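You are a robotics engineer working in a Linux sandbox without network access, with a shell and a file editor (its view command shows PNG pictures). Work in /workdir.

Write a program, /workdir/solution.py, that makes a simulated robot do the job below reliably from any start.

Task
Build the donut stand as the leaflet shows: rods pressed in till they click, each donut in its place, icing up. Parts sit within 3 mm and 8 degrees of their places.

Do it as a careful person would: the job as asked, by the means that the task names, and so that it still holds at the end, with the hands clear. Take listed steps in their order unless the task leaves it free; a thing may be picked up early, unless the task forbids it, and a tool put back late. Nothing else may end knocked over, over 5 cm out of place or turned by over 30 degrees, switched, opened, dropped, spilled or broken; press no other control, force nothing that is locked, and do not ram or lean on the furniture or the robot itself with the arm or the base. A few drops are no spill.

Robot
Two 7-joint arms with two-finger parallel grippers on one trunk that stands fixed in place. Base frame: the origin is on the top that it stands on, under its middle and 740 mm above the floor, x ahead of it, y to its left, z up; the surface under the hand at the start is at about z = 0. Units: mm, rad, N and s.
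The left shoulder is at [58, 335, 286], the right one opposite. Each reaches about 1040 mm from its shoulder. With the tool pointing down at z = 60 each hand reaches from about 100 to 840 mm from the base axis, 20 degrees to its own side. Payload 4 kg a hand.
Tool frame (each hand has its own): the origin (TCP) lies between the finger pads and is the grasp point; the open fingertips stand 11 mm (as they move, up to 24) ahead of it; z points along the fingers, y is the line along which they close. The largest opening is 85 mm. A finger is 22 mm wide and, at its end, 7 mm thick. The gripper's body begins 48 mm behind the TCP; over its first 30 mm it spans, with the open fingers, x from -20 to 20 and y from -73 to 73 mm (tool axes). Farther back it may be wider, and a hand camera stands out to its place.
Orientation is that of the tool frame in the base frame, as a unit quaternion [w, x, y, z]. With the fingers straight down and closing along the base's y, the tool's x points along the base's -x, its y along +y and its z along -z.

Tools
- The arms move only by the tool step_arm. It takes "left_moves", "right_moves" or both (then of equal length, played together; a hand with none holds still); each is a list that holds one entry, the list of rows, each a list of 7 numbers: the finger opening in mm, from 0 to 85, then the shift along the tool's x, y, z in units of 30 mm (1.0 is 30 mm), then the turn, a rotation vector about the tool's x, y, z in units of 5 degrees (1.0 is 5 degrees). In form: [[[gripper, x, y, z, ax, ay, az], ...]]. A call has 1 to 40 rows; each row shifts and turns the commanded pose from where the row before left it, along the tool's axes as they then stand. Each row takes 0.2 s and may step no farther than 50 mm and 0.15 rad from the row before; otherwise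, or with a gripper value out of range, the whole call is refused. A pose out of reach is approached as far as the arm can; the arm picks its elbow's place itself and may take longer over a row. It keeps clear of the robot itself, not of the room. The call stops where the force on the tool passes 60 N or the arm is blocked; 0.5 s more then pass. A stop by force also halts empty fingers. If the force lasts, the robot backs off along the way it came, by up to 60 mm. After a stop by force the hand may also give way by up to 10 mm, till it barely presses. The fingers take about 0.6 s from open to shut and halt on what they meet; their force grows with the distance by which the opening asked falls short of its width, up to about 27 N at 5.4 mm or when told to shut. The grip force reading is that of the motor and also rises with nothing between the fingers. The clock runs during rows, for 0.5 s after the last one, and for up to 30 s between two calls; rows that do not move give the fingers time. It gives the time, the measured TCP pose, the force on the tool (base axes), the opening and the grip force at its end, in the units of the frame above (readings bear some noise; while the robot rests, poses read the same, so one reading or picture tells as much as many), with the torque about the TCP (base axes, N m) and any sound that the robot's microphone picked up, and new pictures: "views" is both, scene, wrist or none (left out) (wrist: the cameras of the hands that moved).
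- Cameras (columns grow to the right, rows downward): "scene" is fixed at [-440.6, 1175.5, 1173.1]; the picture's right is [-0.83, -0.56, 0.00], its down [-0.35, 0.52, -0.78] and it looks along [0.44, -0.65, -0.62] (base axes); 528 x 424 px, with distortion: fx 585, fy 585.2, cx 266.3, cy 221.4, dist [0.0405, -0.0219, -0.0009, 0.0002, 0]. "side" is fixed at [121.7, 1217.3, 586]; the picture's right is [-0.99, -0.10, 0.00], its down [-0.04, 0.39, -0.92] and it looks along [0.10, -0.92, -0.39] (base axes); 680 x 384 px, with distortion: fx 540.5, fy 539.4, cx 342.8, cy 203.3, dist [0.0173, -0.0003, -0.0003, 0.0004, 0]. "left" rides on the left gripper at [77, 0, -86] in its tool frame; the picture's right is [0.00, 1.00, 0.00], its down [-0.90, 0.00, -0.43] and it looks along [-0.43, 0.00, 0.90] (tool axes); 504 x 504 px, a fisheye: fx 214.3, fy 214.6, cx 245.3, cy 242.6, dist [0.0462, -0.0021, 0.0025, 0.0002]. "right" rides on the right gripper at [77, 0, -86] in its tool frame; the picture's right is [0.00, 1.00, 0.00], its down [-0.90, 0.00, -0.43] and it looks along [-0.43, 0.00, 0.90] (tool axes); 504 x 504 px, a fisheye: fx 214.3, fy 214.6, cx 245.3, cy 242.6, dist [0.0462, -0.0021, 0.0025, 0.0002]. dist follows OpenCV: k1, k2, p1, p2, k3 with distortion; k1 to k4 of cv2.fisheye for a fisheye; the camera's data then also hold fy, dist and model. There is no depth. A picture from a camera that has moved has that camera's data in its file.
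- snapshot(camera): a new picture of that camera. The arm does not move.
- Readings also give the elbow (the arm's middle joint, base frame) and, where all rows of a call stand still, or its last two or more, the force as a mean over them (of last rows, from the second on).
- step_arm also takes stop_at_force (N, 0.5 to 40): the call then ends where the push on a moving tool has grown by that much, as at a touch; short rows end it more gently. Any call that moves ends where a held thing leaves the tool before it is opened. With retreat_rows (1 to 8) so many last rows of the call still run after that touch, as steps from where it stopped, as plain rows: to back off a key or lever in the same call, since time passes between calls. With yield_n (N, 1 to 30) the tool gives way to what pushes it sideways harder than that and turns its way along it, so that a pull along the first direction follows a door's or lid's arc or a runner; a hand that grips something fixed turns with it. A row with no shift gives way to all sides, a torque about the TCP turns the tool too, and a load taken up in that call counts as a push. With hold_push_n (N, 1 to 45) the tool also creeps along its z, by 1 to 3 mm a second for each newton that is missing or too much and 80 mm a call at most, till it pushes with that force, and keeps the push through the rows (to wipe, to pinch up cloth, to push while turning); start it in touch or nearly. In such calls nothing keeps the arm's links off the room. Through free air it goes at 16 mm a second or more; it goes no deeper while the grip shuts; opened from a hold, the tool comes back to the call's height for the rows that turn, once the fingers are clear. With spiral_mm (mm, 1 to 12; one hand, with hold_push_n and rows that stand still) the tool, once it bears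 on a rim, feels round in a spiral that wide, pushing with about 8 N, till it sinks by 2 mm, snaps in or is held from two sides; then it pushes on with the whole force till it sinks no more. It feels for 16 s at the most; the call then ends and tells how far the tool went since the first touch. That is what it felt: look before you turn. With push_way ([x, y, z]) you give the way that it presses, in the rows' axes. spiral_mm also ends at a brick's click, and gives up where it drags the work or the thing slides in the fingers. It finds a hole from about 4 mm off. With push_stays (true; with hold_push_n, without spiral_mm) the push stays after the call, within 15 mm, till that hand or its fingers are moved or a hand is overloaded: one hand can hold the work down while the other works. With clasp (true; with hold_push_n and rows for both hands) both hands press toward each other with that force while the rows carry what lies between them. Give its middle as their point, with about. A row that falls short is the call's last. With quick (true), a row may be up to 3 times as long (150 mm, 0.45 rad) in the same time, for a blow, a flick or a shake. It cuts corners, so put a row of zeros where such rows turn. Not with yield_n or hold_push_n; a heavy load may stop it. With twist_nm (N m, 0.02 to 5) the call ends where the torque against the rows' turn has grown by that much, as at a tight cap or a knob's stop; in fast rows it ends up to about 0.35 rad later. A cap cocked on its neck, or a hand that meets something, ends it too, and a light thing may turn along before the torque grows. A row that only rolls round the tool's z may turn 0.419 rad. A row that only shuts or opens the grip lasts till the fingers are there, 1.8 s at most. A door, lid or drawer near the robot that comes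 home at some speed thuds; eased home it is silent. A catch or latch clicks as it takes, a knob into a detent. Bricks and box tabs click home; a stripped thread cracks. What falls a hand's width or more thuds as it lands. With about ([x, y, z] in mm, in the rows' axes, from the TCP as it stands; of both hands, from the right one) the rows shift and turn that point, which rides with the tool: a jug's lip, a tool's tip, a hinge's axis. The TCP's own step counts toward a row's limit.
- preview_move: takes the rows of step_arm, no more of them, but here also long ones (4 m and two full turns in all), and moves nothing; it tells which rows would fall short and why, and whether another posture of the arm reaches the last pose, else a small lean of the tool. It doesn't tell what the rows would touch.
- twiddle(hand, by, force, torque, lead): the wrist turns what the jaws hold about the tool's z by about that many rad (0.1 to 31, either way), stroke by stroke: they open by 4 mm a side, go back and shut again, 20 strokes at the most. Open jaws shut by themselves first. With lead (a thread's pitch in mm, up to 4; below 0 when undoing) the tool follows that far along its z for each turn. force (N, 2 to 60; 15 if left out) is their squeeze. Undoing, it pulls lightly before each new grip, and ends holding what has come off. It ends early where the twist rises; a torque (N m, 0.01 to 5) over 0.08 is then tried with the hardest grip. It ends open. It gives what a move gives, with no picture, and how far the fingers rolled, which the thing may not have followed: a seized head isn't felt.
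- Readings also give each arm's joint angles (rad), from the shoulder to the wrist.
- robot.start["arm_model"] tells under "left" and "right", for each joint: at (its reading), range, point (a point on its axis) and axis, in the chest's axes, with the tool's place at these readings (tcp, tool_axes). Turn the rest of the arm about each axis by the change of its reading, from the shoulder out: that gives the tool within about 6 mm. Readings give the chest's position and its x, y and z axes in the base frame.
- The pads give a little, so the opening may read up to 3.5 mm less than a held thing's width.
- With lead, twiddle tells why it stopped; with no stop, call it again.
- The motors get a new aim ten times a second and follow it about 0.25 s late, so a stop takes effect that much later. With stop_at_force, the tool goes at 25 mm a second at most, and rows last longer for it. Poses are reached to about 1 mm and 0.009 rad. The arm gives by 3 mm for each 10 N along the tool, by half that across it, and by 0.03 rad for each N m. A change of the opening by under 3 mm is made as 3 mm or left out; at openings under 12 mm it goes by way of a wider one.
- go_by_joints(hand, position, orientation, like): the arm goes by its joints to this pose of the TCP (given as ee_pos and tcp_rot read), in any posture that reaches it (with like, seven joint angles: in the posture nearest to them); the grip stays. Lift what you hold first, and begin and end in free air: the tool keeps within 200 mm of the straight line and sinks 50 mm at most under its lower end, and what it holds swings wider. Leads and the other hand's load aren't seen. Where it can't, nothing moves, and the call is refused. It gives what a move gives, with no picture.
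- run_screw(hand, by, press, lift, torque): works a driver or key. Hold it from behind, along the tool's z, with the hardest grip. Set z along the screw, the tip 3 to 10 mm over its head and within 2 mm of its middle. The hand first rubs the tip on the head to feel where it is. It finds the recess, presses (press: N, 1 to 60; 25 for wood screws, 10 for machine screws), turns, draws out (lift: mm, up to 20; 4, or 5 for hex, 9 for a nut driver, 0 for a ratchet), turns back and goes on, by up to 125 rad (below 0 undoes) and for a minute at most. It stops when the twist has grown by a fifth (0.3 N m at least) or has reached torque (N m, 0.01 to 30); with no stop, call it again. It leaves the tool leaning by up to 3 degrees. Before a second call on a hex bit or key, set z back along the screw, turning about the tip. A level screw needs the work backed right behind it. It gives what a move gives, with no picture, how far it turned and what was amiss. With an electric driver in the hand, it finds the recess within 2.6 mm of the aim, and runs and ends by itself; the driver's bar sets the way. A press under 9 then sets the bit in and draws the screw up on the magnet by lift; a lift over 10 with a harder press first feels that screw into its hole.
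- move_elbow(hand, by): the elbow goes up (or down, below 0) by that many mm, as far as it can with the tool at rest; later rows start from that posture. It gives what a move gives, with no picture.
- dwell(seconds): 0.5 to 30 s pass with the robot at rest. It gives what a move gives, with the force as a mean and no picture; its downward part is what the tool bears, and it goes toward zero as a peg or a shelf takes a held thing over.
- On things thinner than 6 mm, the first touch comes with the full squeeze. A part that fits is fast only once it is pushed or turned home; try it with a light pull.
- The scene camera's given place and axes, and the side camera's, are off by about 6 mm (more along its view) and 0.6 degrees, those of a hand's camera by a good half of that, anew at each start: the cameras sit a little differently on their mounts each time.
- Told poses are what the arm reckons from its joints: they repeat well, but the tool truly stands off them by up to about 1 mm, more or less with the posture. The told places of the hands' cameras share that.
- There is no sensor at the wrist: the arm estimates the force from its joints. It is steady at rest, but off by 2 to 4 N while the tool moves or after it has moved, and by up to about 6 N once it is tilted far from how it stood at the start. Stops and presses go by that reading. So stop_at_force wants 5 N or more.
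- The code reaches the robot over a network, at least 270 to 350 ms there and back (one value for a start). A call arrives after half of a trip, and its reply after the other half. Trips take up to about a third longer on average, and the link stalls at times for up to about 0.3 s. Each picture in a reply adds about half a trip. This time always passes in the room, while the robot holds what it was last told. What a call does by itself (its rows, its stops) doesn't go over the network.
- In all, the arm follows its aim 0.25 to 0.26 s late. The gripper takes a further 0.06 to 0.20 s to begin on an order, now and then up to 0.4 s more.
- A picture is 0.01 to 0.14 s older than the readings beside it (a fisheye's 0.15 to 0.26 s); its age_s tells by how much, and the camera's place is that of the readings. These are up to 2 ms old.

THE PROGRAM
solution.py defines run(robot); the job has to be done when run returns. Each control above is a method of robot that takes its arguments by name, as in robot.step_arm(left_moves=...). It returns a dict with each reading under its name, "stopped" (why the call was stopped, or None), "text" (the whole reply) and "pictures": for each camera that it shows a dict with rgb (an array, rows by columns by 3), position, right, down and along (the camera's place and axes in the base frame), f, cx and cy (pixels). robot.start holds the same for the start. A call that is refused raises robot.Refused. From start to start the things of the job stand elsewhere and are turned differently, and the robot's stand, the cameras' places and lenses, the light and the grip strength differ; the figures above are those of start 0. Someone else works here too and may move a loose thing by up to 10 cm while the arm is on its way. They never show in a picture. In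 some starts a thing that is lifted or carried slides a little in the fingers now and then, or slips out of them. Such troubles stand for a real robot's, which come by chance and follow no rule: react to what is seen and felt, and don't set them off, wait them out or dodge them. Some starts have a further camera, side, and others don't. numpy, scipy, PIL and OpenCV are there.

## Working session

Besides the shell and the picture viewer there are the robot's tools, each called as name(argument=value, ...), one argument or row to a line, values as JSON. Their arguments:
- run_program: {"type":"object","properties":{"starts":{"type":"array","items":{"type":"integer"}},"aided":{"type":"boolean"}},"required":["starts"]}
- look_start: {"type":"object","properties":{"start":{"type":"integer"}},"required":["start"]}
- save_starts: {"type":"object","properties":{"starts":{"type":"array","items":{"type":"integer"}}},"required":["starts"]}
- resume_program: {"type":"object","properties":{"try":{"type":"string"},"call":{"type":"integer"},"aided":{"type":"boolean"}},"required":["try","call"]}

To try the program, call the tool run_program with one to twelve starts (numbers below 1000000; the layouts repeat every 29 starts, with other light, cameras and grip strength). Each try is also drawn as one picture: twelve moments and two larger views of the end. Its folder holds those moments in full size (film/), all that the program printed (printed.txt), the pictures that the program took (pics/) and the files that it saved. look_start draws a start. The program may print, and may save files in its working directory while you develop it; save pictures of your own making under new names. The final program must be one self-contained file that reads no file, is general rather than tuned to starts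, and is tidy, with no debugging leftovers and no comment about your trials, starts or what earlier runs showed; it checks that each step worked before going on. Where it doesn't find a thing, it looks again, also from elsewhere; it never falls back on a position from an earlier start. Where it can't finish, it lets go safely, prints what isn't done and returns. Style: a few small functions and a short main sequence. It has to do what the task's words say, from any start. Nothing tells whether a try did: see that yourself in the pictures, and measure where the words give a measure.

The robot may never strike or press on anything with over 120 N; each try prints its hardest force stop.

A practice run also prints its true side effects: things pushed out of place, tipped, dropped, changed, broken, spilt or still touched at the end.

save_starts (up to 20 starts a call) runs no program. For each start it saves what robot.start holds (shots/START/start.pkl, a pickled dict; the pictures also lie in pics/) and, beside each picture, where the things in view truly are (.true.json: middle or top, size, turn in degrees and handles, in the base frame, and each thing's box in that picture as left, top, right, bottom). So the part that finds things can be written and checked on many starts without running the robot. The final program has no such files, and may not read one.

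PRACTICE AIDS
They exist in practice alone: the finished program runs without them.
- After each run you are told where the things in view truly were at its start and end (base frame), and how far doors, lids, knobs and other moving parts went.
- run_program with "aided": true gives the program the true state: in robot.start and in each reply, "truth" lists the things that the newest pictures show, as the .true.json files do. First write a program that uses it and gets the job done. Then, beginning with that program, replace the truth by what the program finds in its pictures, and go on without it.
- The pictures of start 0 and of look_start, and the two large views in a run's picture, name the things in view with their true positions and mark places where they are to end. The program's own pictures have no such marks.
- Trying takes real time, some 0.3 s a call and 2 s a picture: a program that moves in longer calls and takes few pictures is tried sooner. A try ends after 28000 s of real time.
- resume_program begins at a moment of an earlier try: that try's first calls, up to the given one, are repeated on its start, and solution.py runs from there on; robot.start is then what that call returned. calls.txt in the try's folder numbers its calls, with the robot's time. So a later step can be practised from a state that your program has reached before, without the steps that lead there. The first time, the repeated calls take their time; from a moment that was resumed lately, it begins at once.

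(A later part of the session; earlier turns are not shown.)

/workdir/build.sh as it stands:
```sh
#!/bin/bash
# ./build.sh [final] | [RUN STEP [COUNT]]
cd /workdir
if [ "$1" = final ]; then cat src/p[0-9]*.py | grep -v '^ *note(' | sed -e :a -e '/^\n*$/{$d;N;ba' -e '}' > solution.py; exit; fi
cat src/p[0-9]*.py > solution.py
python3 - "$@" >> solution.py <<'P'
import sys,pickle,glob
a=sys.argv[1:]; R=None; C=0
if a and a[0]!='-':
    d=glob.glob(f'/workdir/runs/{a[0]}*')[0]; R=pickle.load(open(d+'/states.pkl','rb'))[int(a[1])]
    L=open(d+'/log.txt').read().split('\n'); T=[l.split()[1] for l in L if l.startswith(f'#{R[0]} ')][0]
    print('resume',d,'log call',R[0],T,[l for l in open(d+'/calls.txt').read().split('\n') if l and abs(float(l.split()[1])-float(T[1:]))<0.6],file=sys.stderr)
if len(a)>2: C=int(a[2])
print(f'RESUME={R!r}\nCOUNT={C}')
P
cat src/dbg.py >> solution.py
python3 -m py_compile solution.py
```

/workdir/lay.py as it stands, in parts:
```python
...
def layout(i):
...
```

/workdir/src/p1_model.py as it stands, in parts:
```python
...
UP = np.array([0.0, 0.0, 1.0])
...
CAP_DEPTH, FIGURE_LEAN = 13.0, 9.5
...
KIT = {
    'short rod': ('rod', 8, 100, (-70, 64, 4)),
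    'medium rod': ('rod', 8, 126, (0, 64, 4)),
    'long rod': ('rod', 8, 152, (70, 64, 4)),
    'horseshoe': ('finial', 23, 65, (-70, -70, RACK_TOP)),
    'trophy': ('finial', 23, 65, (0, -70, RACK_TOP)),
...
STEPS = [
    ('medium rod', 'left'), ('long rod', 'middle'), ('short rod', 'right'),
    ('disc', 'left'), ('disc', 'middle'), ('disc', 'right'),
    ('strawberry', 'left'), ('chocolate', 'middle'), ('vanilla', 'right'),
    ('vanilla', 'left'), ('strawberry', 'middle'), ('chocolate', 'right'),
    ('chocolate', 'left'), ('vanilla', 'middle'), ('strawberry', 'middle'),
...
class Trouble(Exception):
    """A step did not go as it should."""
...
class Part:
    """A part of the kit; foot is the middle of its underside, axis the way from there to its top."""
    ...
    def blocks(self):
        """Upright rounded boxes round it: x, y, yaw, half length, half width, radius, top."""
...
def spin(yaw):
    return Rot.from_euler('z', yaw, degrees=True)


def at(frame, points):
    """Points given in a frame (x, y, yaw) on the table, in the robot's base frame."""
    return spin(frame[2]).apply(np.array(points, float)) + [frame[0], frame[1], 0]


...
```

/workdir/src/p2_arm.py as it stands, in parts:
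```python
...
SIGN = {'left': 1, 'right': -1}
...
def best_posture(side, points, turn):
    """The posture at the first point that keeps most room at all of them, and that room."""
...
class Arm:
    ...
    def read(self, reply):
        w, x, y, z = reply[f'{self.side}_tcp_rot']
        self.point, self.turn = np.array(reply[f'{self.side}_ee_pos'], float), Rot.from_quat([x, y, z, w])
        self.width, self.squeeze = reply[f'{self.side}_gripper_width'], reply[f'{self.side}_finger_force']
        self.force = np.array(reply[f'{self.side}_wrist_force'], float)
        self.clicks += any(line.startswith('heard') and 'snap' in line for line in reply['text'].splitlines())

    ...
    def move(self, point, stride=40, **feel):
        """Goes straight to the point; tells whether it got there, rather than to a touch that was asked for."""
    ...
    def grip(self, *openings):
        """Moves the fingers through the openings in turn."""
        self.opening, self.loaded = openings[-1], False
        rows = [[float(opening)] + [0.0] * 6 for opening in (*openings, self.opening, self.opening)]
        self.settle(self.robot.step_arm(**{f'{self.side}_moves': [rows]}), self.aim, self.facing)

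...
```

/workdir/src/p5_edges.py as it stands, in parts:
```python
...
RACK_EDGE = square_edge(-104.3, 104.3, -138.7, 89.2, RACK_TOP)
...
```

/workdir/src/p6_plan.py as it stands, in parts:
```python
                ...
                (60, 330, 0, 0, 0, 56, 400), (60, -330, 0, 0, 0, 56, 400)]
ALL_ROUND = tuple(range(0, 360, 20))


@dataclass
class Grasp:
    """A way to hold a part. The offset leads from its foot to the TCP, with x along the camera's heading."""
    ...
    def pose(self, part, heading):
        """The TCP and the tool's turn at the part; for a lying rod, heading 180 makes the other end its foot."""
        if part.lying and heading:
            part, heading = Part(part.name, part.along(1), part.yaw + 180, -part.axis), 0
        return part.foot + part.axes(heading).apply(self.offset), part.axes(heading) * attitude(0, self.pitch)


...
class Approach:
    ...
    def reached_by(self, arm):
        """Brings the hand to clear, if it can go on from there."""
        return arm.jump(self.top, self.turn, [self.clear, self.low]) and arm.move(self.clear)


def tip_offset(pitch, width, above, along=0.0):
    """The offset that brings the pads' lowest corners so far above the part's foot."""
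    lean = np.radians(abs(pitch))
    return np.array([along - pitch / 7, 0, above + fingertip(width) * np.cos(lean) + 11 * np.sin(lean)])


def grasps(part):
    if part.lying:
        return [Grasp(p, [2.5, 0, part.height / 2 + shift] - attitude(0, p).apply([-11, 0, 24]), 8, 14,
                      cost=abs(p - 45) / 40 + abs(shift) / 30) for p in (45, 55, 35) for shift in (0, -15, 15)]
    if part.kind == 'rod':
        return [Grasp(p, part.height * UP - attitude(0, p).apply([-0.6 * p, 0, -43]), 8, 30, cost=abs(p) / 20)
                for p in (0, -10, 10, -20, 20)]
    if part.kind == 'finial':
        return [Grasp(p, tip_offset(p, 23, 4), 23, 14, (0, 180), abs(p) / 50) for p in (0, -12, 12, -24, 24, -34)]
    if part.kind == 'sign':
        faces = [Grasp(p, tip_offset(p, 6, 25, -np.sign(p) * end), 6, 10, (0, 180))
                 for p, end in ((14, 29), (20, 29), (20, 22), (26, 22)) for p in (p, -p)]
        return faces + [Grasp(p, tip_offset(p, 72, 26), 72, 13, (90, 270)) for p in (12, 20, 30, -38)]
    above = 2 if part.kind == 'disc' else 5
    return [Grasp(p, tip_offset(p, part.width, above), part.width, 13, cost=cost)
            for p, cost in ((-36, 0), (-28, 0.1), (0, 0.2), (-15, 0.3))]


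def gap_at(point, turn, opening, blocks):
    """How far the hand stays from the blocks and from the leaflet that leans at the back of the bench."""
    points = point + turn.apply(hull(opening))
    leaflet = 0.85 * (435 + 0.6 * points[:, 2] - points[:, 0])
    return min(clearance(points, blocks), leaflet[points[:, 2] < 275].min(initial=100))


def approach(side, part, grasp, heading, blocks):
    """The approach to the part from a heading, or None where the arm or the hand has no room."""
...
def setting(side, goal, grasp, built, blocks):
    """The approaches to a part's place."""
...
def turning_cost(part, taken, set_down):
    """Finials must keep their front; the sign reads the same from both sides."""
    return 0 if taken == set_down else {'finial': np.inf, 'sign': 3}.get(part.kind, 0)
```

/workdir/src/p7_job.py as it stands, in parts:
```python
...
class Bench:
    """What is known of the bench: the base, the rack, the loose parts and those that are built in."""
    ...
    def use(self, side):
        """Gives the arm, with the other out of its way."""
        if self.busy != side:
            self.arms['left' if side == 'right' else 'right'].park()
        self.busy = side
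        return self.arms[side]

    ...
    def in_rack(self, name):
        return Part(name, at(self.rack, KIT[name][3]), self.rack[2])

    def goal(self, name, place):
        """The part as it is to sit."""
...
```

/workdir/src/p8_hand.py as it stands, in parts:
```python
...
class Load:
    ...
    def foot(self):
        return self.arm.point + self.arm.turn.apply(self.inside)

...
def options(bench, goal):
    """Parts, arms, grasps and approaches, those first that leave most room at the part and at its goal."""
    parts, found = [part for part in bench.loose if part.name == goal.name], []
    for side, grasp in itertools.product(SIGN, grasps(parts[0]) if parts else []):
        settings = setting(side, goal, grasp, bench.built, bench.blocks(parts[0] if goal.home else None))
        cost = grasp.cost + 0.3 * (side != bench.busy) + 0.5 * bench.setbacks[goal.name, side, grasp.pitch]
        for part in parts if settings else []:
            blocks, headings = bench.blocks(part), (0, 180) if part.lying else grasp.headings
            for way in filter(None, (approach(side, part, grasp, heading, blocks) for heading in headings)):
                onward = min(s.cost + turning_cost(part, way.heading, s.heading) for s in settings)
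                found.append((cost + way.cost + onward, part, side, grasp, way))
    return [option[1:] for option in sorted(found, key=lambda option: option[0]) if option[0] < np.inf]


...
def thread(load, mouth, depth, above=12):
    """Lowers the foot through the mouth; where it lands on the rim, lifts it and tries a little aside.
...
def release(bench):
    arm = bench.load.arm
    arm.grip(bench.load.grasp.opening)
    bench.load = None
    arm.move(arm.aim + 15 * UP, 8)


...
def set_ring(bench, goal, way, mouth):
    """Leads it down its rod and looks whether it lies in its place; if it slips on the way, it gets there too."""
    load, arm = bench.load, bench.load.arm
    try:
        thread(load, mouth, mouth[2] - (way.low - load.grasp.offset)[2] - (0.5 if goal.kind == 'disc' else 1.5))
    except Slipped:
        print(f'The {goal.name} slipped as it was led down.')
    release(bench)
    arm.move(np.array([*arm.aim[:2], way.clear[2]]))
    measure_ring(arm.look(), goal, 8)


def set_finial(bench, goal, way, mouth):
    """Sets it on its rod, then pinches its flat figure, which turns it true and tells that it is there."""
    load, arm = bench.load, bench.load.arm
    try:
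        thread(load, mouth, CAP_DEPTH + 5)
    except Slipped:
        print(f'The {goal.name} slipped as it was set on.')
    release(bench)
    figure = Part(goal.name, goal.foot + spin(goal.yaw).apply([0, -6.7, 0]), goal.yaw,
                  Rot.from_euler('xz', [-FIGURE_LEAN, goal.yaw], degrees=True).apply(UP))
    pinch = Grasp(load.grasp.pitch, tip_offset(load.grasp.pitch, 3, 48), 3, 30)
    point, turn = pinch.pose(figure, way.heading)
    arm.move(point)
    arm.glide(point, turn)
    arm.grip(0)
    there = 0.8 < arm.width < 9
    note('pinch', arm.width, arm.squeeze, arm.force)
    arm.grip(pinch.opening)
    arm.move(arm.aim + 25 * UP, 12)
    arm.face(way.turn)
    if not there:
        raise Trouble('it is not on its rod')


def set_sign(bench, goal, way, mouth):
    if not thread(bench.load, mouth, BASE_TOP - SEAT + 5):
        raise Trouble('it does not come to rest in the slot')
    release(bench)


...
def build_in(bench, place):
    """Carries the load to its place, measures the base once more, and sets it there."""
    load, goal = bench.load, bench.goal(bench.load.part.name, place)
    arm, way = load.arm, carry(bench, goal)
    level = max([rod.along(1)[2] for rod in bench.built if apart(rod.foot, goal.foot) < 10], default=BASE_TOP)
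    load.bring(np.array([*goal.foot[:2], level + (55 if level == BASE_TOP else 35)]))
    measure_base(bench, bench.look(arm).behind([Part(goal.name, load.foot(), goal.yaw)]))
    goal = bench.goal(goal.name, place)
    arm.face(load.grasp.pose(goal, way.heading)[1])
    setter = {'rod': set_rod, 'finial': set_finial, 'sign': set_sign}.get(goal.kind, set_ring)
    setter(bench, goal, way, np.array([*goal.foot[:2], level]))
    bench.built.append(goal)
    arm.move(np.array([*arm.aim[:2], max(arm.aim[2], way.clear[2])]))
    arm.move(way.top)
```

```bash
cd /workdir && cat > off.py <<'P'
import glob,sys,time,types
for _f in sorted(glob.glob('/workdir/src/p[0-9]_*.py')): exec(open(_f).read())
from lay import layout
def note(*a): pass
def bench_of(i):
    L=layout(i); b=Bench.__new__(Bench); b.base=np.array(L['base'][:3],float)
    b.rack=np.array([*np.mean(L['discs'],0)[:2],list(L['fin'].values())[0][2]]); b.busy='right'; b.built=[]; b.setbacks=collections.Counter(); b.load=None
    b.loose=[b.in_rack(n) for n,k in KIT.items() if k[3]]+[Part('disc',np.array([*d[:2],20.])) for d in L['discs']]+[Part(d[0],np.array([*d[1:],5.])) for d in L['donuts']]
    b.tray=[p.foot for p in b.loose if p.kind=='donut']
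    left=max(p.foot[1] for p in b.loose); right=at(b.rack,RACK_EDGE[:,0])[:,1].min()
    b.fences=[(300,left+295,0,500,200,0,100),(300,right-230,0,500,200,0,70)]
    return b
P
cat > pt2.py <<'P'
from off import *
for i in map(int,sys.argv[1:]):
    b=bench_of(i); out=[]
    for name,place in STEPS:
        g=b.goal(name,place)
        if g.is_ring: part=[p for p in b.loose if p.name==name][0]
        else:
            o=options(b,g)
            if not o: out.append(name+' NONE!!!'); part=[p for p in b.loose if p.name==name][0]
            else:
                part,side,gr,w=o[0]; s=min(s.cost+turning_cost(part,w.heading,s.heading) for s in setting(side,g,gr,b.built,b.blocks(part)))
                out.append(f'{name[:3]}:{side[0]}{gr.pitch} n{len(o)} {w.cost:.1f}/{s:.1f}')
        b.loose.remove(part); b.built.append(g)
    print(i,' | '.join(out),flush=True)
P
(python3 pt2.py $(seq 0 14) > /tmp/a.txt &  python3 pt2.py $(seq 15 28) > /tmp/b.txt; wait); cat /tmp/a.txt /tmp/b.txt
```

```text
0 med:r0 n109 0.7/0.3 | lon:r0 n100 0.4/0.4 | sho:r0 n171 0.7/0.5 | ros:l-12 n5 0.8/0.7 | hor:l-12 n5 0.9/0.7 | tro:r-34 n1 1.0/0.8 | sig:r30 n2 0.5/3.7
1 med:r10 n49 0.5/0.6 | lon:r0 n90 0.4/0.4 | sho:r0 n91 0.6/0.5 | ros:r12 n9 0.5/0.7 | hor:l-12 n5 0.5/0.9 | tro:r12 n10 0.6/0.7 | sig:r14 n12 0.5/1.4
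2 med:r0 n116 0.7/0.4 | lon:r0 n102 0.4/0.4 | sho:r0 n174 0.7/0.4 | ros:r24 n4 0.9/0.7 | hor:l0 n8 0.7/0.7 | trophy NONE!!! | sig:l30 n1 1.4/3.8
3 med:r0 n64 0.6/0.6 | lon:r0 n90 0.4/0.5 | sho:r0 n90 0.6/0.6 | ros:r0 n10 0.6/0.7 | hor:r0 n6 0.8/0.7 | tro:r0 n9 0.7/0.7 | sig:r26 n3 0.9/1.6
4 med:r0 n59 0.6/0.6 | lon:r0 n56 0.8/0.4 | sho:r0 n87 0.5/0.6 | ros:r0 n10 0.5/0.7 | hor:r0 n11 0.6/0.7 | tro:r0 n12 0.6/0.7 | sig:r20 n24 0.4/0.7
5 med:r-10 n50 0.5/0.5 | lon:r10 n70 0.4/0.9 | sho:r20 n36 0.6/0.4 | ros:r-24 n5 0.6/0.8 | hor:r0 n3 0.7/0.8 | tro:r0 n11 0.7/1.0 | sig:r20 n18 0.5/0.7
6 med:r0 n95 0.7/0.3 | lon:r0 n99 0.4/0.4 | sho:r0 n175 0.6/0.6 | ros:l-12 n4 0.6/0.7 | hor:l0 n14 0.5/0.7 | tro:l0 n12 0.6/0.7 | sig:r26 n3 1.4/2.2
7 med:r0 n85 0.7/0.4 | lon:r0 n93 0.4/0.4 | sho:r0 n146 0.6/0.4 | ros:l-12 n6 0.7/0.7 | hor:r12 n15 0.5/0.8 | tro:l0 n14 0.6/0.7 | sig:r-20 n23 0.5/1.5
8 med:r0 n122 0.7/0.4 | lon:r0 n111 0.4/0.4 | sho:r0 n175 0.6/0.4 | ros:r-34 n1 1.0/0.7 | hor:l0 n11 0.5/0.7 | tro:l-12 n7 0.8/0.7 | sig:r30 n6 0.5/3.7
9 med:r0 n70 0.6/0.4 | lon:r0 n86 0.4/0.4 | sho:r0 n137 0.6/0.6 | ros:r12 n7 0.6/0.8 | hor:l0 n14 0.5/0.7 | tro:l0 n17 0.6/0.7 | sig:l-20 n15 0.9/1.3
10 med:r0 n111 0.7/0.3 | lon:r0 n100 0.4/0.4 | sho:r0 n173 0.6/0.5 | ros:r12 n8 0.6/0.7 | hor:l0 n5 0.6/0.7 | tro:l0 n8 0.6/0.7 | sig:r26 n4 1.2/1.4
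11 med:r0 n77 0.7/0.5 | lon:r0 n82 0.4/0.4 | sho:r0 n146 0.7/0.5 | rose NONE!!! | hor:l0 n6 0.6/0.7 | tro:r-34 n1 0.9/1.0 | sig:r30 n2 0.8/3.7
12 med:r0 n96 0.7/0.4 | lon:r0 n93 0.4/0.4 | sho:r0 n172 0.6/0.5 | ros:r-24 n1 2.2/0.8 | hor:r0 n5 0.9/0.8 | tro:l0 n7 0.6/0.7 | sig:r14 n4 0.5/1.5
13 med:r0 n78 0.7/0.4 | lon:r0 n86 0.4/0.4 | sho:r0 n148 0.7/0.5 | ros:r24 n5 0.7/0.7 | hor:r-34 n4 0.8/0.7 | tro:r-34 n1 1.0/0.7 | sign NONE!!!
14 med:r0 n90 0.7/0.4 | lon:r0 n94 0.4/0.4 | sho:r0 n167 0.6/0.4 | ros:l-24 n1 2.1/0.7 | hor:l0 n15 0.5/0.7 | tro:l0 n12 0.6/0.7 | sig:r-26 n19 0.6/1.6
15 med:r0 n64 0.6/0.4 | lon:r0 n88 0.4/0.4 | sho:r0 n90 0.5/0.5 | ros:r0 n10 0.6/0.7 | hor:r0 n8 0.7/0.7 | tro:r0 n11 0.7/0.7 | sig:r14 n10 0.4/1.4
16 med:r0 n111 0.7/0.4 | lon:r0 n100 0.4/0.4 | sho:r0 n172 0.6/0.5 | ros:l-12 n7 0.6/0.7 | hor:l0 n12 0.5/0.7 | tro:l0 n9 0.6/0.7 | sig:l30 n4 0.5/3.9
17 med:r0 n67 0.7/0.4 | lon:r0 n86 0.4/0.4 | sho:r0 n116 0.6/0.4 | ros:l-24 n2 1.8/0.7 | hor:r12 n13 0.5/0.7 | tro:l0 n10 0.6/0.7 | sig:l20 n14 0.5/1.3
18 med:r0 n86 0.6/0.3 | lon:r0 n90 0.5/0.4 | sho:r0 n145 0.7/0.6 | ros:l-12 n9 0.6/0.7 | hor:r0 n14 0.8/0.7 | tro:l0 n13 0.6/0.7 | sig:r20 n16 0.7/1.5
19 med:r0 n73 0.6/0.5 | lon:r0 n87 0.5/0.4 | sho:r0 n133 0.7/0.4 | ros:l-12 n8 0.6/0.7 | hor:l0 n12 0.5/0.7 | tro:l0 n13 0.6/0.7 | sig:l20 n17 0.6/1.4
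20 med:r0 n62 0.6/0.4 | lon:r0 n88 0.4/0.4 | sho:r0 n92 0.6/0.6 | ros:r12 n9 0.5/0.7 | hor:l-12 n9 0.5/0.7 | tro:r12 n10 0.6/0.7 | sig:r14 n9 0.5/1.8
21 med:r0 n87 0.7/0.3 | lon:r0 n91 0.4/0.4 | sho:r0 n163 0.6/0.5 | rose NONE!!! | hor:l0 n10 0.5/0.7 | tro:l0 n11 0.6/0.7 | sig:r-14 n20 0.6/1.5
22 med:r0 n110 0.7/0.4 | lon:r0 n98 0.4/0.4 | sho:r0 n172 0.6/0.4 | ros:r-24 n1 3.1/0.7 | hor:r12 n15 0.5/0.7 | tro:l0 n11 0.6/0.7 | sig:r14 n19 0.4/1.4
23 med:r0 n91 0.6/0.5 | lon:r0 n99 0.4/0.4 | sho:r0 n155 0.6/0.4 | ros:l0 n6 0.6/0.7 | hor:r0 n10 0.8/0.7 | tro:l0 n14 0.6/0.7 | sig:l12 n26 0.7/0.9
24 med:r0 n115 0.7/0.3 | lon:r0 n103 0.4/0.4 | sho:r0 n179 0.6/0.6 | ros:l0 n5 1.0/0.7 | hor:r12 n17 0.5/0.7 | tro:l0 n14 0.6/0.7 | sig:l14 n16 0.6/1.4
25 med:r0 n109 0.7/0.4 | lon:r0 n93 0.4/0.4 | sho:r0 n172 0.6/0.4 | ros:r-34 n1 1.6/1.1 | hor:l0 n16 0.6/0.7 | tro:l12 n10 0.9/0.7 | sig:r26 n6 1.0/1.6
26 med:r0 n82 0.7/0.4 | lon:r0 n95 0.4/0.4 | sho:r0 n143 0.6/0.4 | ros:l0 n6 0.7/0.7 | hor:r12 n18 0.5/0.7 | tro:l0 n14 0.6/0.7 | sig:r20 n21 0.5/1.3
27 med:r0 n108 0.7/0.4 | lon:r0 n95 0.4/0.4 | sho:r0 n174 0.6/0.4 | ros:l0 n6 1.3/0.7 | hor:l0 n15 0.5/0.7 | tro:l0 n12 0.7/0.7 | sig:l20 n11 0.8/1.3
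28 med:r0 n116 0.7/0.4 | lon:r0 n103 0.4/0.4 | sho:r0 n169 0.7/0.4 | ros:r24 n3 1.3/0.9 | hor:l0 n11 0.7/0.7 | tro:r-34 n4 1.3/0.7 | sig:r30 n2 0.5/4.2
```

```bash
cd /workdir && cat > pt3.py <<'P'
from off import *
for i in map(int,sys.argv[1:]):
    b=bench_of(i)
    for name,place in STEPS[:-1]:
        g=b.goal(name,place); b.loose.remove([p for p in b.loose if p.name==name][0]); b.built.append(g)
    g=b.goal('sign','slot'); part=b.loose[0]; print(i,'base',b.base.round(),'rack',b.rack.round(),part.foot.round(),g.foot.round())
    G=grasps(part)+[Grasp(p, tip_offset(p, 72, 26), 72, 13, (90, 270)) for p in (36,42,48,-30,-45,-52)]
    for gr in G:
        s=f'{gr.width} p{gr.pitch} x{gr.offset[0]:.0f}: '
        for side in SIGN:
            for h in gr.headings:
                r=[]
                for q in (part,g):
                    low,turn=gr.pose(q,h); room=best_posture(side,[low,low+100*UP],turn)[1]
                    gap=gap_at(low,turn,gr.opening,b.blocks(part)); w=approach(side,q,gr,h,b.blocks(part))
                    r.append(f'{room:.2f},{gap:.0f}'+('*' if w else '') if room>-0.25 else '-')
                s+=f' {side[0]}{h} '+'/'.join(r)
        print(s)
P
python3 pt3.py 13 2
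```

```text
13 base [278. -55. -33.] rack [ 293. -337.  -83.] [ 174. -352.    4.] [250. -98.   8.]
6 p14 x-31:  l0 0.06,-11/0.33,4* l180 -/0.45,4* r0 -/0.41,4* r180 -/0.41,4*
6 p-14 x31:  l0 -/0.41,4* l180 0.39,-11/0.33,4* r0 -/0.23,4* r180 -/0.16,4*
6 p20 x-32:  l0 0.17,-11/0.36,5* l180 -/0.45,5* r0 -/0.41,5* r180 -/0.41,5*
6 p-20 x32:  l0 -/0.36,5* l180 0.29,-11/0.36,5* r0 -/0.29,5* r180 -/0.25,5*
6 p20 x-25:  l0 0.16,-11/0.36,3* l180 -/0.45,3* r0 -/0.41,3* r180 -/0.41,3*
6 p-20 x25:  l0 -/0.37,3* l180 0.30,-11/0.36,3* r0 -/0.30,3* r180 -/0.24,3*
6 p26 x-26:  l0 0.16,-11/0.41,4* l180 -/0.41,5* r0 -/0.41,4* r180 -0.20,15/0.42,5*
6 p-26 x26:  l0 -/0.31,5* l180 0.16,-11/0.41,4* r0 -0.25,23/0.26,5* r180 -/0.19,4*
72 p12 x-2:  l90 0.28,-53/0.45,9* l270 0.19,20/0.41,-11 r90 -/-0.08,9 r270 -/0.35,-11
72 p20 x-3:  l90 0.27,-54/0.45,14* l270 0.12,33/0.41,-17 r90 -/- r270 -0.23,33/0.45,-17
72 p30 x-4:  l90 0.22,-54/0.45,14 l270 -0.00,44/0.41,-23 r90 -/- r270 0.31,44*/0.45,-23
72 p-38 x5:  l90 -0.11,36/0.27,-23 l270 0.16,-52/0.41,7 r90 0.21,36*/0.08,-23 r270 -/-
72 p36 x-5:  l90 0.18,-53/0.45,14 l270 -0.08,45/0.36,-24 r90 -/- r270 0.43,45*/0.45,-24
72 p42 x-6:  l90 0.12,-55/0.38,-8 l270 -0.17,45/0.45,-24 r90 -/- r270 0.45,45*/0.45,-24
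72 p48 x-7:  l90 0.06,-54/0.28,-29 l270 -/0.45,-23 r90 -/- r270 0.45,46*/0.34,-23
72 p-30 x4:  l90 -0.00,18/0.30,-23 l270 0.22,-53/0.41,14 r90 0.26,18*/0.11,-23 r270 -/-
72 p-45 x6:  l90 -0.22,46/0.10,-24 l270 0.09,-55/0.33,-19 r90 0.18,46*/0.06,-24 r270 -/-
72 p-52 x7:  l90 -/0.11,-24 l270 0.01,-55/0.22,-40 r90 0.15,47*/0.04,-24 r270 -/-
2 base [228.  44. -29.] rack [ 287. -262.  -73.] [ 173. -297.    4.] [203.  -1.   8.]
6 p14 x-31:  l0 0.26,4/0.31,4* l180 -/0.45,4* r0 -/0.41,4* r180 -/0.41,4*
6 p-14 x31:  l0 -/0.41,4* l180 0.36,4/0.31,4* r0 -/0.25,4* r180 -/0.32,4*
6 p20 x-32:  l0 0.24,9/0.27,5* l180 -/0.45,5* r0 -/0.41,5* r180 -/0.41,5*
6 p-20 x32:  l0 -/0.41,5* l180 0.24,9/0.27,5* r0 -/0.33,5* r180 -/0.41,5*
6 p20 x-25:  l0 0.25,5/0.32,3* l180 -/0.45,3* r0 -/0.40,3* r180 -/0.41,3*
6 p-20 x25:  l0 -/0.41,3* l180 0.25,5/0.32,3* r0 -/0.32,3* r180 -/0.40,3*
6 p26 x-26:  l0 0.16,10/0.11,4* l180 -/0.45,5* r0 -/0.43,4* r180 -/0.41,5*
6 p-26 x26:  l0 -/0.40,5* l180 0.16,10/0.08,4* r0 -/0.34,5* r180 -/0.34,4*
72 p12 x-2:  l90 0.45,-55/0.38,9* l270 0.45,25/0.34,-11 r90 -/0.14,9* r270 -/0.45,-11
72 p20 x-3:  l90 0.44,-54/0.45,14* l270 0.45,39/0.41,-17 r90 -/0.09,14* r270 -0.19,39/0.45,-17
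72 p30 x-4:  l90 0.37,-55/0.45,14* l270 0.45,57*/0.41,-23 r90 -/- r270 0.34,57*/0.45,-23
72 p-38 x5:  l90 0.45,39/-0.20,-23 l270 0.32,-54/0.41,14* r90 0.15,39*/0.04,-23 r270 -/-
72 p36 x-5:  l90 0.33,-55/0.45,14* l270 0.45,58*/0.41,-24 r90 -/- r270 0.45,58*/0.43,-24
72 p42 x-6:  l90 0.30,-55/0.45,13* l270 0.45,59*/0.43,-24 r90 -/- r270 0.45,59*/0.31,-24
72 p48 x-7:  l90 0.25,-54/0.42,13* l270 0.45,60*/0.45,-23 r90 -/- r270 0.45,60*/0.20,-23
72 p-30 x4:  l90 0.45,21/0.04,-23 l270 0.37,-53/0.41,14* r90 0.17,21*/0.07,-23 r270 -/-
72 p-45 x6:  l90 0.45,56*/-0.25,-24 l270 0.28,-55/0.35,13* r90 0.13,56*/0.02,-24 r270 -/-
72 p-52 x7:  l90 0.45,61*/-0.14,-24 l270 0.20,-54/0.31,13 r90 0.11,61*/-0.01,-24 r270 -/-
```

```bash
cd /workdir && cat > pt3.py <<'P'
from off import *
for i in map(int,sys.argv[1:]):
    b=bench_of(i)
    for name,place in STEPS[:-1]:
        g=b.goal(name,place); b.loose.remove([p for p in b.loose if p.name==name][0]); b.built.append(g)
    g=b.goal('sign','slot'); part=b.loose[0]; out=[]
    G=[Grasp(p, tip_offset(p, 6, 25, -np.sign(p) * end), 6, 10, (0, 180)) for p, end in ((14, 29), (20, 29), (20, 22), (26, 22),(32,22),(32,15),(38,22),(38,15),(44,15),(50,15)) for p in (p, -p)]
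    G+=[Grasp(p, tip_offset(p, 72, 26), 72, 13, (90, 270)) for p in (12,20,30,36,42,-30,-38,-45)]
    for gr in G:
        for side in SIGN:
            S=setting(side,g,gr,b.built,b.blocks(part))
            for h in gr.headings:
                w=approach(side,part,gr,h,b.blocks(part))
                if w and S:
                    s=min(S,key=lambda s:s.cost+turning_cost(part,h,s.heading))
                    out.append((w.cost+s.cost+turning_cost(part,h,s.heading),f'{side[0]} w{gr.width} p{gr.pitch} x{gr.offset[0]:.0f} {w.cost:.1f}/{s.cost:.1f}'+(' FLIP' if h!=s.heading else '')))
    print(i,' | '.join(o[1] for o in sorted(out)[:4]),flush=True)
P
python3 pt3.py 13 2 0 8 11 16 28 3 6 18 25
```

```text
13 r w6 p-32 x20 2.6/1.4 | r w6 p32 x-20 3.8/1.3
2 l w72 p36 x-5 1.2/0.9 FLIP | l w72 p42 x-6 1.2/1.0 FLIP | l w72 p30 x-4 1.4/0.8 FLIP | l w72 p-45 x6 1.8/1.1 FLIP
0 r w72 p30 x-4 0.5/0.7 FLIP | r w72 p36 x-5 0.5/0.7 FLIP | r w72 p42 x-6 0.6/0.7 FLIP | r w72 p-38 x5 0.7/0.7 FLIP
8 r w72 p30 x-4 0.5/0.7 FLIP | r w72 p36 x-5 0.5/0.7 FLIP | r w72 p42 x-6 0.6/0.7 FLIP | r w72 p-38 x5 0.6/0.7 FLIP
11 r w72 p36 x-5 0.6/0.7 FLIP | r w72 p42 x-6 0.7/0.7 FLIP | r w72 p30 x-4 0.8/0.7 FLIP | r w72 p-45 x6 0.7/1.0 FLIP
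16 l w72 p30 x-4 0.5/0.9 FLIP | l w72 p36 x-5 0.5/1.0 FLIP | l w72 p42 x-6 0.5/1.0 FLIP | l w72 p20 x-3 0.8/0.7 FLIP
28 r w72 p30 x-4 0.5/1.2 FLIP | r w72 p-30 x4 0.9/1.2 FLIP | r w72 p-38 x5 0.8/1.7 FLIP | r w72 p36 x-5 0.5/2.0 FLIP
3 r w6 p26 x-26 0.9/1.6 | r w6 p-26 x26 0.8/1.7 | r w6 p-32 x20 1.1/1.5 | r w6 p20 x-32 0.6/2.7
6 r w6 p26 x-26 1.4/2.2 | r w6 p-26 x26 1.9/2.6 | r w6 p32 x-20 0.7/4.0 | r w72 p20 x-3 0.6/1.1 FLIP
18 r w6 p20 x-32 0.7/1.5 | r w6 p-20 x32 0.8/1.6 | r w6 p14 x-31 1.2/1.4 | r w6 p20 x-25 0.8/1.9
25 l w6 p20 x-32 0.9/1.6 | r w6 p26 x-26 1.0/1.6 | r w6 p32 x-20 0.5/2.1 | r w6 p-32 x20 0.6/2.2
```

```bash
cd /workdir && python3 - <<'P'
def sub(f,a,b):
    s=open(f).read(); assert s.count(a)==1,(f,a,s.count(a)); open(f,'w').write(s.replace(a,b))
f='src/p6_plan.py'
sub(f,'''        return [Grasp(p, tip_offset(p, 23, 4), 23, 14, (0, 180), abs(p) / 50) for p in (0, -12, 12, -24, 24, -34)]
''','''        return [Grasp(p, tip_offset(p, 23, 4), 23, 14, (askew, 180 + askew), abs(p) / 50 + abs(askew) / 60)
                for p in FINIAL_PITCHES for askew in (0, -12, 12, -22, 22)]
''')
sub(f,"((14, 29), (20, 29), (20, 22), (26, 22)) for p in (p, -p)]","((14, 29), (20, 29), (20, 22), (26, 22), (32, 15), (35, 18)) for p in (p, -p)]")
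sub(f,"for p in (12, 20, 30, -38)]","for p in (12, 20, 30, 36, -30, -38)]")
sub(f,"ALL_ROUND = tuple(range(0, 360, 20))\n","ALL_ROUND = tuple(range(0, 360, 20))\nFINIAL_PITCHES = (0, -12, 12, -24, 24, -34)\n")
f='src/p8_hand.py'
s=open(f).read(); a=s.index('def set_finial'); b=s.index('def set_sign')
s=s[:a]+'''def set_finial(bench, goal, way, mouth):
    try:
        thread(bench.load, mouth, CAP_DEPTH + 5)
    except Slipped:
        print(f'The {goal.name} slipped as it was set on.')
    release(bench)


def square(bench, finial):
    """Pinches a finial's flat figure, which turns it true to the base; tells whether it is there."""
    figure = Part(finial.name, finial.foot + spin(finial.yaw).apply([0, -6.7, 0]), finial.yaw,
                  Rot.from_euler('xz', [-FIGURE_LEAN, finial.yaw], degrees=True).apply(UP))
    ways = [(way.cost + abs(pitch) / 50 + 0.5 * (side != bench.busy), side, way)
            for side, pitch, heading in itertools.product(SIGN, FINIAL_PITCHES, (0, 180))
            if (way := approach(side, figure, Grasp(pitch, tip_offset(pitch, 3, 48), 3, 34), heading, bench.blocks(finial)))]
    arm, way = first_reached(bench, [(side, 37, way) for _, side, way in sorted(ways, key=lambda option: option[0])])
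    if not arm.move(way.low, 10, stop_at_force=7):
        raise Trouble('the fingers met something')
    arm.grip(0)
    note('pinch', arm.width, arm.squeeze, arm.force)
    there = 0.8 < arm.width < 9
    arm.grip(37)
    arm.move(way.clear)
    arm.move(way.top)
    return there


'''+s[b:]
open(f,'w').write(s)
P
sed -n '/^def take/,/^# ----/p' src/p8_hand.py
```

```text
def take(bench, goal):
    for part, side, grasp, way in options(bench, goal)[:6]:
        note('take', goal.name, side, grasp.pitch, grasp.width, way.heading, way.cost)
        arm = bench.use(side)
        arm.grip(grasp.opening)
        if way.reached_by(arm):
            break
    else:
        raise Trouble('it is not to be seen, or no hand has room to take it')
    arm.move(way.low + 70 * UP)
    if part.is_ring:
        part.foot = measure_ring(bench.look(arm, part), part, 25)
    elif not part.lying:
        if not measure_rack(bench, bench.look(arm)):
            raise Trouble('the rack is not where it was')
        if part.kind == 'rod' and bench.setbacks[part.name]:
            measure_lean(arm.look(), part)
    close_on(bench, arm, part, grasp, way)


# ---------------------------------------------------------------- setting a part
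```

```bash
cd /workdir && python3 - <<'P'
def sub(f,a,b):
    s=open(f).read(); assert s.count(a)==1,(f,a,s.count(a)); open(f,'w').write(s.replace(a,b))
f='src/p8_hand.py'
sub(f,'''def take(bench, goal):
    for part, side, grasp, way in options(bench, goal)[:6]:
        note('take', goal.name, side, grasp.pitch, grasp.width, way.heading, way.cost)
        arm = bench.use(side)
        arm.grip(grasp.opening)
        if way.reached_by(arm):
            break
    else:
        raise Trouble('it is not to be seen, or no hand has room to take it')
''','''def go_over(bench, choices):
    """Brings an open hand over a part by the cheapest choice that the arm can do; gives arm, part, grasp and way."""
    for _, side, part, grasp, way in sorted(choices, key=lambda choice: choice[0])[:6]:
        note('take', part.name, side, grasp.pitch, grasp.width, way.heading, way.cost)
        arm = bench.use(side)
        arm.grip(grasp.opening)
        if way.reached_by(arm):
            return arm, part, grasp, way
    raise Trouble('it is not to be seen, or no hand has room at it')


def take(bench, goal):
    arm, part, grasp, way = go_over(bench, options(bench, goal))
''')
sub(f,'''    """Parts, arms, grasps and approaches, those first that leave most room at the part and at its goal."""''',
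'''    """Ways to take a part for a goal, as cost, side, part, grasp and approach; little room at either end costs."""''')
sub(f,'''                found.append((cost + way.cost + onward, part, side, grasp, way))
    return [option[1:] for option in sorted(found, key=lambda option: option[0]) if option[0] < np.inf]
''','''                found.append((cost + way.cost + onward, side, part, grasp, way))
    return [choice for choice in found if choice[0] < np.inf]
''')
s=open(f).read(); a=s.index("    ways = [(way.cost + abs(pitch) / 50"); b=s.index("    if not arm.move(way.low, 10, stop_at_force=7):\n        raise Trouble('the fingers met something')\n    arm.grip(0)")
s=s[:a]+'''    pinches = [Grasp(p, tip_offset(p, 3, 48), 3, 34, cost=abs(p) / 50) for p in FINIAL_PITCHES]
    arm, _, pinch, way = go_over(bench, [
        (way.cost + pinch.cost + 0.5 * (side != bench.busy), side, figure, pinch, way)
        for side, pinch, heading in itertools.product(SIGN, pinches, (0, 180))
        if (way := approach(side, figure, pinch, heading, bench.blocks(finial)))])
'''+s[b:]
s=s.replace("    arm.grip(37)\n","    arm.grip(pinch.opening)\n")
open(f,'w').write(s)
sub(f,'''    arm.move(np.array([*arm.aim[:2], max(arm.aim[2], way.clear[2])]))
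    arm.move(way.top)
''','''    arm.move(np.array([*arm.aim[:2], way.clear[2]]))
    arm.move(way.top)
    if goal.kind == 'finial' and not square(bench, goal):
        bench.built.remove(goal)
        raise Trouble('it is not on its rod')
''')
P
sed -i 's/part,side,gr,w=o\[0\]/_,side,part,gr,w=min(o,key=lambda c:c[0])/' pt2.py
python3 - <<'P'
s=open('/workdir/pt2.py').read()
s=s.replace("        b.loose.remove(part); b.built.append(g)\n","""        b.loose.remove(part); b.built.append(g)
        if g.kind=='finial':
            fig=Part(g.name,g.foot+spin(g.yaw).apply([0,-6.7,0]),g.yaw,Rot.from_euler('xz',[-9.5,g.yaw],degrees=True).apply(UP))
            out[-1]+=' P%d'%sum(bool(approach(sd,fig,Grasp(p,tip_offset(p,3,48),3,34),h,b.blocks(g))) for sd in SIGN for p in FINIAL_PITCHES for h in (0,180))
""").replace("if g.is_ring:","if g.is_ring or g.kind=='rod':").replace("{side[0]}{gr.pitch} n","{side[0]}{gr.pitch} h{w.heading} n")
open('/workdir/pt2.py','w').write(s)
P
(python3 pt2.py 2 11 21 22 13 > /tmp/a.txt &  python3 pt2.py 0 8 12 14 25 17 > /tmp/b.txt; wait); cat /tmp/a.txt /tmp/b.txt; ./build.sh - 0 0
```

```text
2 ros:r24 h180 n26 0.9/0.7 P24 | hor:l0 h180 n40 0.7/0.7 P18 | tro:r-34 h12 n13 1.0/0.7 P23 | sig:l36 h270 n2 1.2/3.9
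11 ros:r-34 h12 n1 0.9/1.9 P24 | hor:l0 h0 n43 0.6/0.7 P24 | tro:r-34 h168 n11 0.8/0.7 P24 | sig:r36 h270 n6 0.6/3.7
21 ros:l12 h-12 n8 1.2/0.7 P24 | hor:l0 h180 n62 0.5/0.7 P21 | tro:l0 h0 n58 0.6/0.7 P22 | sig:r-14 h180 n26 0.6/1.5
22 ros:r-24 h168 n7 1.6/0.7 P24 | hor:r12 h0 n77 0.5/0.7 P21 | tro:l0 h0 n58 0.6/0.7 P24 | sig:r14 h0 n25 0.4/1.4
13 ros:r24 h180 n23 0.7/0.7 P23 | hor:r24 h-22 n18 0.7/0.7 P24 | tro:r-34 h0 n9 1.0/0.7 P23 | sig:r-32 h0 n2 2.6/1.4
0 ros:l-12 h180 n21 0.8/0.7 P23 | hor:l-12 h180 n31 0.9/0.7 P21 | tro:r24 h202 n11 0.8/0.7 P22 | sig:r30 h270 n5 0.5/3.7
8 ros:r24 h202 n9 0.9/0.7 P24 | hor:l0 h180 n54 0.5/0.7 P19 | tro:l-12 h180 n38 0.8/0.7 P21 | sig:r30 h270 n11 0.5/3.7
12 ros:r-24 h168 n7 1.5/1.0 P24 | hor:r0 h180 n33 0.9/0.8 P19 | tro:l0 h0 n46 0.6/0.7 P23 | sig:r14 h0 n4 0.5/1.5
14 ros:l12 h-22 n13 0.8/0.7 P18 | hor:l0 h180 n59 0.5/0.7 P22 | tro:l0 h180 n55 0.6/0.7 P23 | sig:r-26 h180 n27 0.6/1.6
25 ros:r24 h202 n7 1.2/0.7 P23 | hor:l0 h180 n67 0.6/0.7 P23 | tro:l0 h-12 n41 0.8/0.7 P24 | sig:r26 h0 n9 1.0/1.6
17 ros:l12 h-22 n13 1.0/0.7 P23 | hor:r12 h0 n64 0.5/0.7 P24 | tro:l0 h0 n50 0.6/0.7 P23 | sig:l20 h0 n20 0.5/1.3
```

run_program(
  starts=[11,13],
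  aided=true,
)

```text
start 11: the program ran to its end; ended at 1485 s after 766 calls; force stops 0; side effects: ds chocolate1 broken; picture: runs/028_start11/film.png
truly, at the start (base frame, mm): marble base middle [237.0, -30.0, 12.0], turned 34.0 degrees; oak disc middle [292.0, -250.0, 26.0], turned -101.0 degrees; strawberry ring donut middle [270.0, 352.0, 18.0], turned -121.0 degrees; vanilla ring donut middle [349.0, 363.0, 18.0], turned -74.0 degrees; chocolate ring donut middle [192.0, 342.0, 18.0], turned -27.0 degrees; horseshoe finial middle [222.0, -242.0, 52.0], turned -101.0 degrees; oak disc middle [278.0, -324.0, 26.0], turned -101.0 degrees; chocolate ring donut middle [203.0, 264.0, 18.0], turned 161.0 degrees; strawberry ring donut middle [281.0, 274.0, 18.0], turned -152.0 degrees; vanilla ring donut middle [359.0, 285.0, 18.0], turned -105.0 degrees; strawberry ring donut middle [291.0, 196.0, 18.0], turned -58.0 degrees; trophy finial middle [209.0, -311.0, 51.0], turned -101.0 degrees; oak disc middle [264.0, -398.0, 26.0], turned -101.0 degrees; vanilla ring donut middle [370.0, 206.0, 18.0], turned 130.0 degrees; chocolate ring donut middle [213.0, 185.0, 18.0], turned 177.0 degrees; rose finial middle [196.0, -380.0, 51.0], turned -101.0 degrees
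truly, at the end (base frame, mm): marble base middle [237.0, -30.0, 12.0], turned 34.0 degrees; oak disc middle [306.0, 37.0, 30.0], turned 55.0 degrees; strawberry ring donut middle [228.0, -19.0, 126.0], turned -24.0 degrees; vanilla ring donut middle [229.0, -16.0, 100.0], turned -162.0 degrees; chocolate ring donut middle [149.0, -72.0, 100.0], turned 70.0 degrees; horseshoe finial middle [150.0, -71.0, 153.0], turned 34.0 degrees; oak disc middle [228.0, -16.0, 29.0], turned -32.0 degrees; chocolate ring donut middle [307.0, 36.0, 74.0], turned -76.0 degrees; strawberry ring donut middle [227.0, -18.0, 74.0], turned -94.0 degrees; vanilla ring donut middle [151.0, -70.0, 74.0], turned 45.0 degrees; strawberry ring donut middle [149.0, -70.0, 48.0], turned 73.0 degrees; trophy finial middle [228.0, -17.0, 178.0], turned 34.0 degrees; oak disc middle [150.0, -70.0, 30.0], turned -148.0 degrees; vanilla ring donut middle [307.0, 37.0, 48.0], turned 3.0 degrees; chocolate ring donut middle [229.0, -16.0, 48.0], turned -8.0 degrees; rose finial middle [307.0, 37.0, 126.0], turned 34.0 degrees
The strawberry (middle): it slipped out of the fingers.
The donut stand is built.

start 13: the program ran to its end; ended at 1571 s after 825 calls; force stops 0; side effects: ds chocolate0 broken; ds chocolate1 broken; ds strawberry1 broken; ds vanilla1 broken; ds vanilla2 broken; ds chocolate2 broken; picture: runs/028_start13/film.png
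truly, at the start (base frame, mm): marble base middle [278.0, -55.0, 12.0], turned -33.0 degrees; oak disc middle [285.0, -263.0, 26.0], turned -83.0 degrees; strawberry ring donut middle [311.0, 320.0, 18.0], turned -129.0 degrees; vanilla ring donut middle [390.0, 319.0, 18.0], turned -82.0 degrees; chocolate ring donut middle [232.0, 320.0, 18.0], turned -35.0 degrees; horseshoe finial middle [216.0, -276.0, 52.0], turned -83.0 degrees; oak disc middle [293.0, -337.0, 26.0], turned -83.0 degrees; chocolate ring donut middle [232.0, 241.0, 18.0], turned 153.0 degrees; strawberry ring donut middle [311.0, 241.0, 18.0], turned -160.0 degrees; vanilla ring donut middle [390.0, 240.0, 18.0], turned -113.0 degrees; strawberry ring donut middle [310.0, 162.0, 18.0], turned -66.0 degrees; trophy finial middle [224.0, -345.0, 51.0], turned -83.0 degrees; oak disc middle [302.0, -412.0, 26.0], turned -83.0 degrees; vanilla ring donut middle [389.0, 161.0, 18.0], turned 122.0 degrees; chocolate ring donut middle [231.0, 162.0, 18.0], turned 169.0 degrees; rose finial middle [232.0, -415.0, 51.0], turned -83.0 degrees
truly, at the end (base frame, mm): marble base middle [278.0, -55.0, 12.0], turned -33.0 degrees; oak disc middle [207.0, 10.0, 30.0], turned -16.0 degrees; strawberry ring donut middle [288.0, -42.0, 126.0], turned 96.0 degrees; vanilla ring donut middle [284.0, -43.0, 100.0], turned 94.0 degrees; chocolate ring donut middle [206.0, 11.0, 100.0], turned -6.0 degrees; horseshoe finial middle [206.0, 9.0, 153.0], turned -33.0 degrees; oak disc middle [287.0, -43.0, 29.0], turned -17.0 degrees; chocolate ring donut middle [368.0, -93.0, 74.0], turned -71.0 degrees; strawberry ring donut middle [285.0, -42.0, 74.0], turned -58.0 degrees; vanilla ring donut middle [208.0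, 10.0, 74.0], turned -144.0 degrees; strawberry ring donut middle [206.0, 10.0, 48.0], turned 117.0 degrees; trophy finial middle [286.0, -42.0, 178.0], turned -32.0 degrees; oak disc middle [367.0, -93.0, 30.0], turned -156.0 degrees; vanilla ring donut middle [368.0, -93.0, 48.0], turned 91.0 degrees; chocolate ring donut middle [287.0, -41.0, 48.0], turned -114.0 degrees; rose finial middle [367.0, -94.0, 126.0], turned -33.0 degrees
The chocolate (middle): it slipped out of the fingers.
The chocolate (middle): it is not where it should be.
The chocolate (left): it is not where it should be.
The donut stand is built.
```

```bash
cd /workdir && for r in 028_start11 028_start13; do echo $r; grep 'STEP\| take \| grip \|tried\|TROUBLE\|thud\|pinch' runs/$r/log.txt | awk '/STEP 6 /{p=1} /STEP 15 /{p=0} p' | cut -c1-120; done
```

```text
028_start11
#270 t550 STEP 6 strawberry left
#270 t550 take strawberry right -36 54 220 0.82
#283 t573 grip 48.10 0.10 [0.89 0.12 0.16]
#299 t599 tried [0.00 0.00 0.00] [0.59 0.79 -96.28] 97.50 [-2.50 -1.10 -0.50]
#305 t606 STEP 7 chocolate middle
#305 t606 take chocolate right -36 54 300 0.52
#318 t632 grip 45.60 4.90 [-0.15 -0.21 0.86]
#333 t658 tried [0.00 0.00 0.00] [0.60 -0.14 -122.80] 123.50 [-1.20 2.80 -1.10]
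#339 t666 STEP 8 vanilla right
#339 t666 take vanilla right -36 54 260 0.56
#352 t690 grip 46.00 4.10 [-0.09 0.80 0.66]
#367 t716 tried [0.00 0.00 0.00] [0.48 0.08 -71.43] 71.50 [-2.30 1.20 -1.60]
#373 t723 STEP 9 vanilla left
#373 t723 take vanilla right -36 54 320 0.67
#386 t752 grip 44.10 3.90 [0.02 -0.36 -0.74]
#401 t777 tried [0.00 0.00 0.00] [0.59 -0.92 -71.79] 71.50 [-2.30 2.00 -1.10]
#407 t784 STEP 10 strawberry middle
#407 t784 take strawberry right -36 54 320 0.64
#420 t807 grip 46.70 8.30 [0.24 0.13 0.96]
#425 t814 TROUBLE it slipped out of the fingers
#434 t839 take strawberry left -36 54 320 0.79
#447 t864 grip 44.10 2.40 [0.11 0.31 0.36]
#463 t899 tried [0.00 0.00 0.00] [0.44 -0.09 -96.89] 97.50 [0.70 -1.40 0.90]
#469 t906 STEP 11 chocolate right
#469 t906 take chocolate left -36 54 280 0.50
#482 t936 grip 44.80 2.30 [-0.26 -0.44 -0.14]
#496 t967 tried [0.00 0.00 0.00] [-0.24 0.03 -45.79] 45.50 [-0.50 -1.90 1.50]
#502 t974 STEP 12 chocolate left
#502 t974 take chocolate left -28 54 340 0.72
#515 t1003 grip 45.60 4.30 [0.04 -0.30 0.87]
#528 t1033 tried [0.00 0.00 0.00] [-0.30 -0.08 -44.70] 45.50 [-1.60 -0.30 0.50]
#534 t1040 STEP 13 vanilla middle
#534 t1040 take vanilla left -36 54 320 0.71
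#547 t1068 grip 44.80 4.10 [0.25 -0.31 1.26]
#562 t1092 tried [0.00 0.00 0.00] [0.10 0.67 -70.18] 71.50 [-1.70 1.00 2.40]
#568 t1099 STEP 14 strawberry middle
#568 t1099 take strawberry left -36 54 320 0.41
#581 t1118 grip 45.60 3.50 [0.30 -0.23 0.66]
#597 t1145 tried [0.00 0.00 0.00] [0.12 -0.20 -46.10] 45.50 [0.70 -1.60 0.60]
028_start13
#271 t543 STEP 6 strawberry left
#271 t543 take strawberry right -36 54 180 0.90
#284 t571 grip 43.20 6.10 [-0.19 0.33 0.86]
#300 t598 tried [0.00 0.00 0.00] [0.21 0.85 -96.37] 97.50 [-1.10 0.30 2.00]
#306 t605 STEP 7 chocolate middle
#306 t605 take chocolate right -36 54 300 0.62
#319 t627 grip 42.80 19.70 [1.12 -1.00 0.76]
#324 t635 TROUBLE it slipped out of the fingers
#333 t660 take chocolate left -28 54 280 0.54
#339 t675 TROUBLE it is not where it should be
#357 t734 take chocolate left -36 54 260 0.83
#370 t761 grip 45.10 3.70 [-1.29 -0.99 0.16]
#387 t797 tried [0.00 0.00 0.00] [1.02 0.37 -121.88] 123.50 [-1.90 -0.80 0.20]
#393 t804 STEP 8 vanilla right
#393 t804 take vanilla left -36 54 240 0.82
#406 t834 grip 44.90 1.60 [-0.32 -0.39 0.16]
#419 t855 tried [0.00 0.00 0.00] [-0.20 -0.17 -72.02] 71.50 [1.80 -2.20 1.40]
#425 t862 STEP 9 vanilla left
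#425 t862 take vanilla left -36 54 260 1.08
#438 t882 grip 43.90 2.30 [-0.12 0.06 -0.14]
#451 t903 tried [0.00 0.00 0.00] [0.59 0.01 -70.89] 71.50 [3.30 -2.60 2.10]
#457 t911 STEP 10 strawberry middle
#457 t911 take strawberry left -36 54 320 0.89
#470 t930 grip 43.20 2.80 [0.23 0.62 0.46]
#487 t960 tried [0.00 0.00 0.00] [0.60 0.19 -96.97] 97.50 [-5.20 0.00 -0.10]
#493 t967 STEP 11 chocolate right
#493 t967 take chocolate left -36 54 280 0.46
#506 t993 grip 43.90 7.30 [-0.09 0.41 0.96]
#523 t1018 tried [0.00 0.00 0.00] [0.11 0.24 -45.31] 45.50 [-4.00 -1.40 0.50]
#529 t1026 STEP 12 chocolate left
#529 t1026 take chocolate left -28 54 20 0.72
#542 t1053 grip 47.20 10.60 [0.09 -0.19 0.37]
#556 t1078 tried [0.00 0.00 0.00] [-0.25 -0.62 -45.10] 45.50 [-1.40 -0.90 1.10]
#560 t1082 TROUBLE it is not where it should be
#570 t1110 take chocolate right -36 54 40 0.73
#587 t1146 grip 44.90 2.30 [-0.20 0.45 0.56]
#603 t1176 tried [0.00 0.00 0.00] [0.45 -0.38 -45.89] 45.50 [-0.50 -1.50 -0.20]
#609 t1183 STEP 13 vanilla middle
#609 t1183 take vanilla right -36 54 200 0.70
#622 t1206 grip 43.60 6.00 [-1.26 -0.50 0.86]
#635 t1236 tried [0.00 0.00 0.00] [0.12 1.00 -71.41] 71.50 [-0.10 -0.70 1.70]
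#641 t1243 STEP 14 strawberry middle
#641 t1243 take strawberry right -36 54 300 0.37
#654 t1261 grip 44.90 3.70 [-0.34 -0.14 1.06]
#669 t1284 tried [0.00 0.00 0.00] [0.39 -0.19 -45.21] 45.50 [-0.20 -1.50 -0.10]
```

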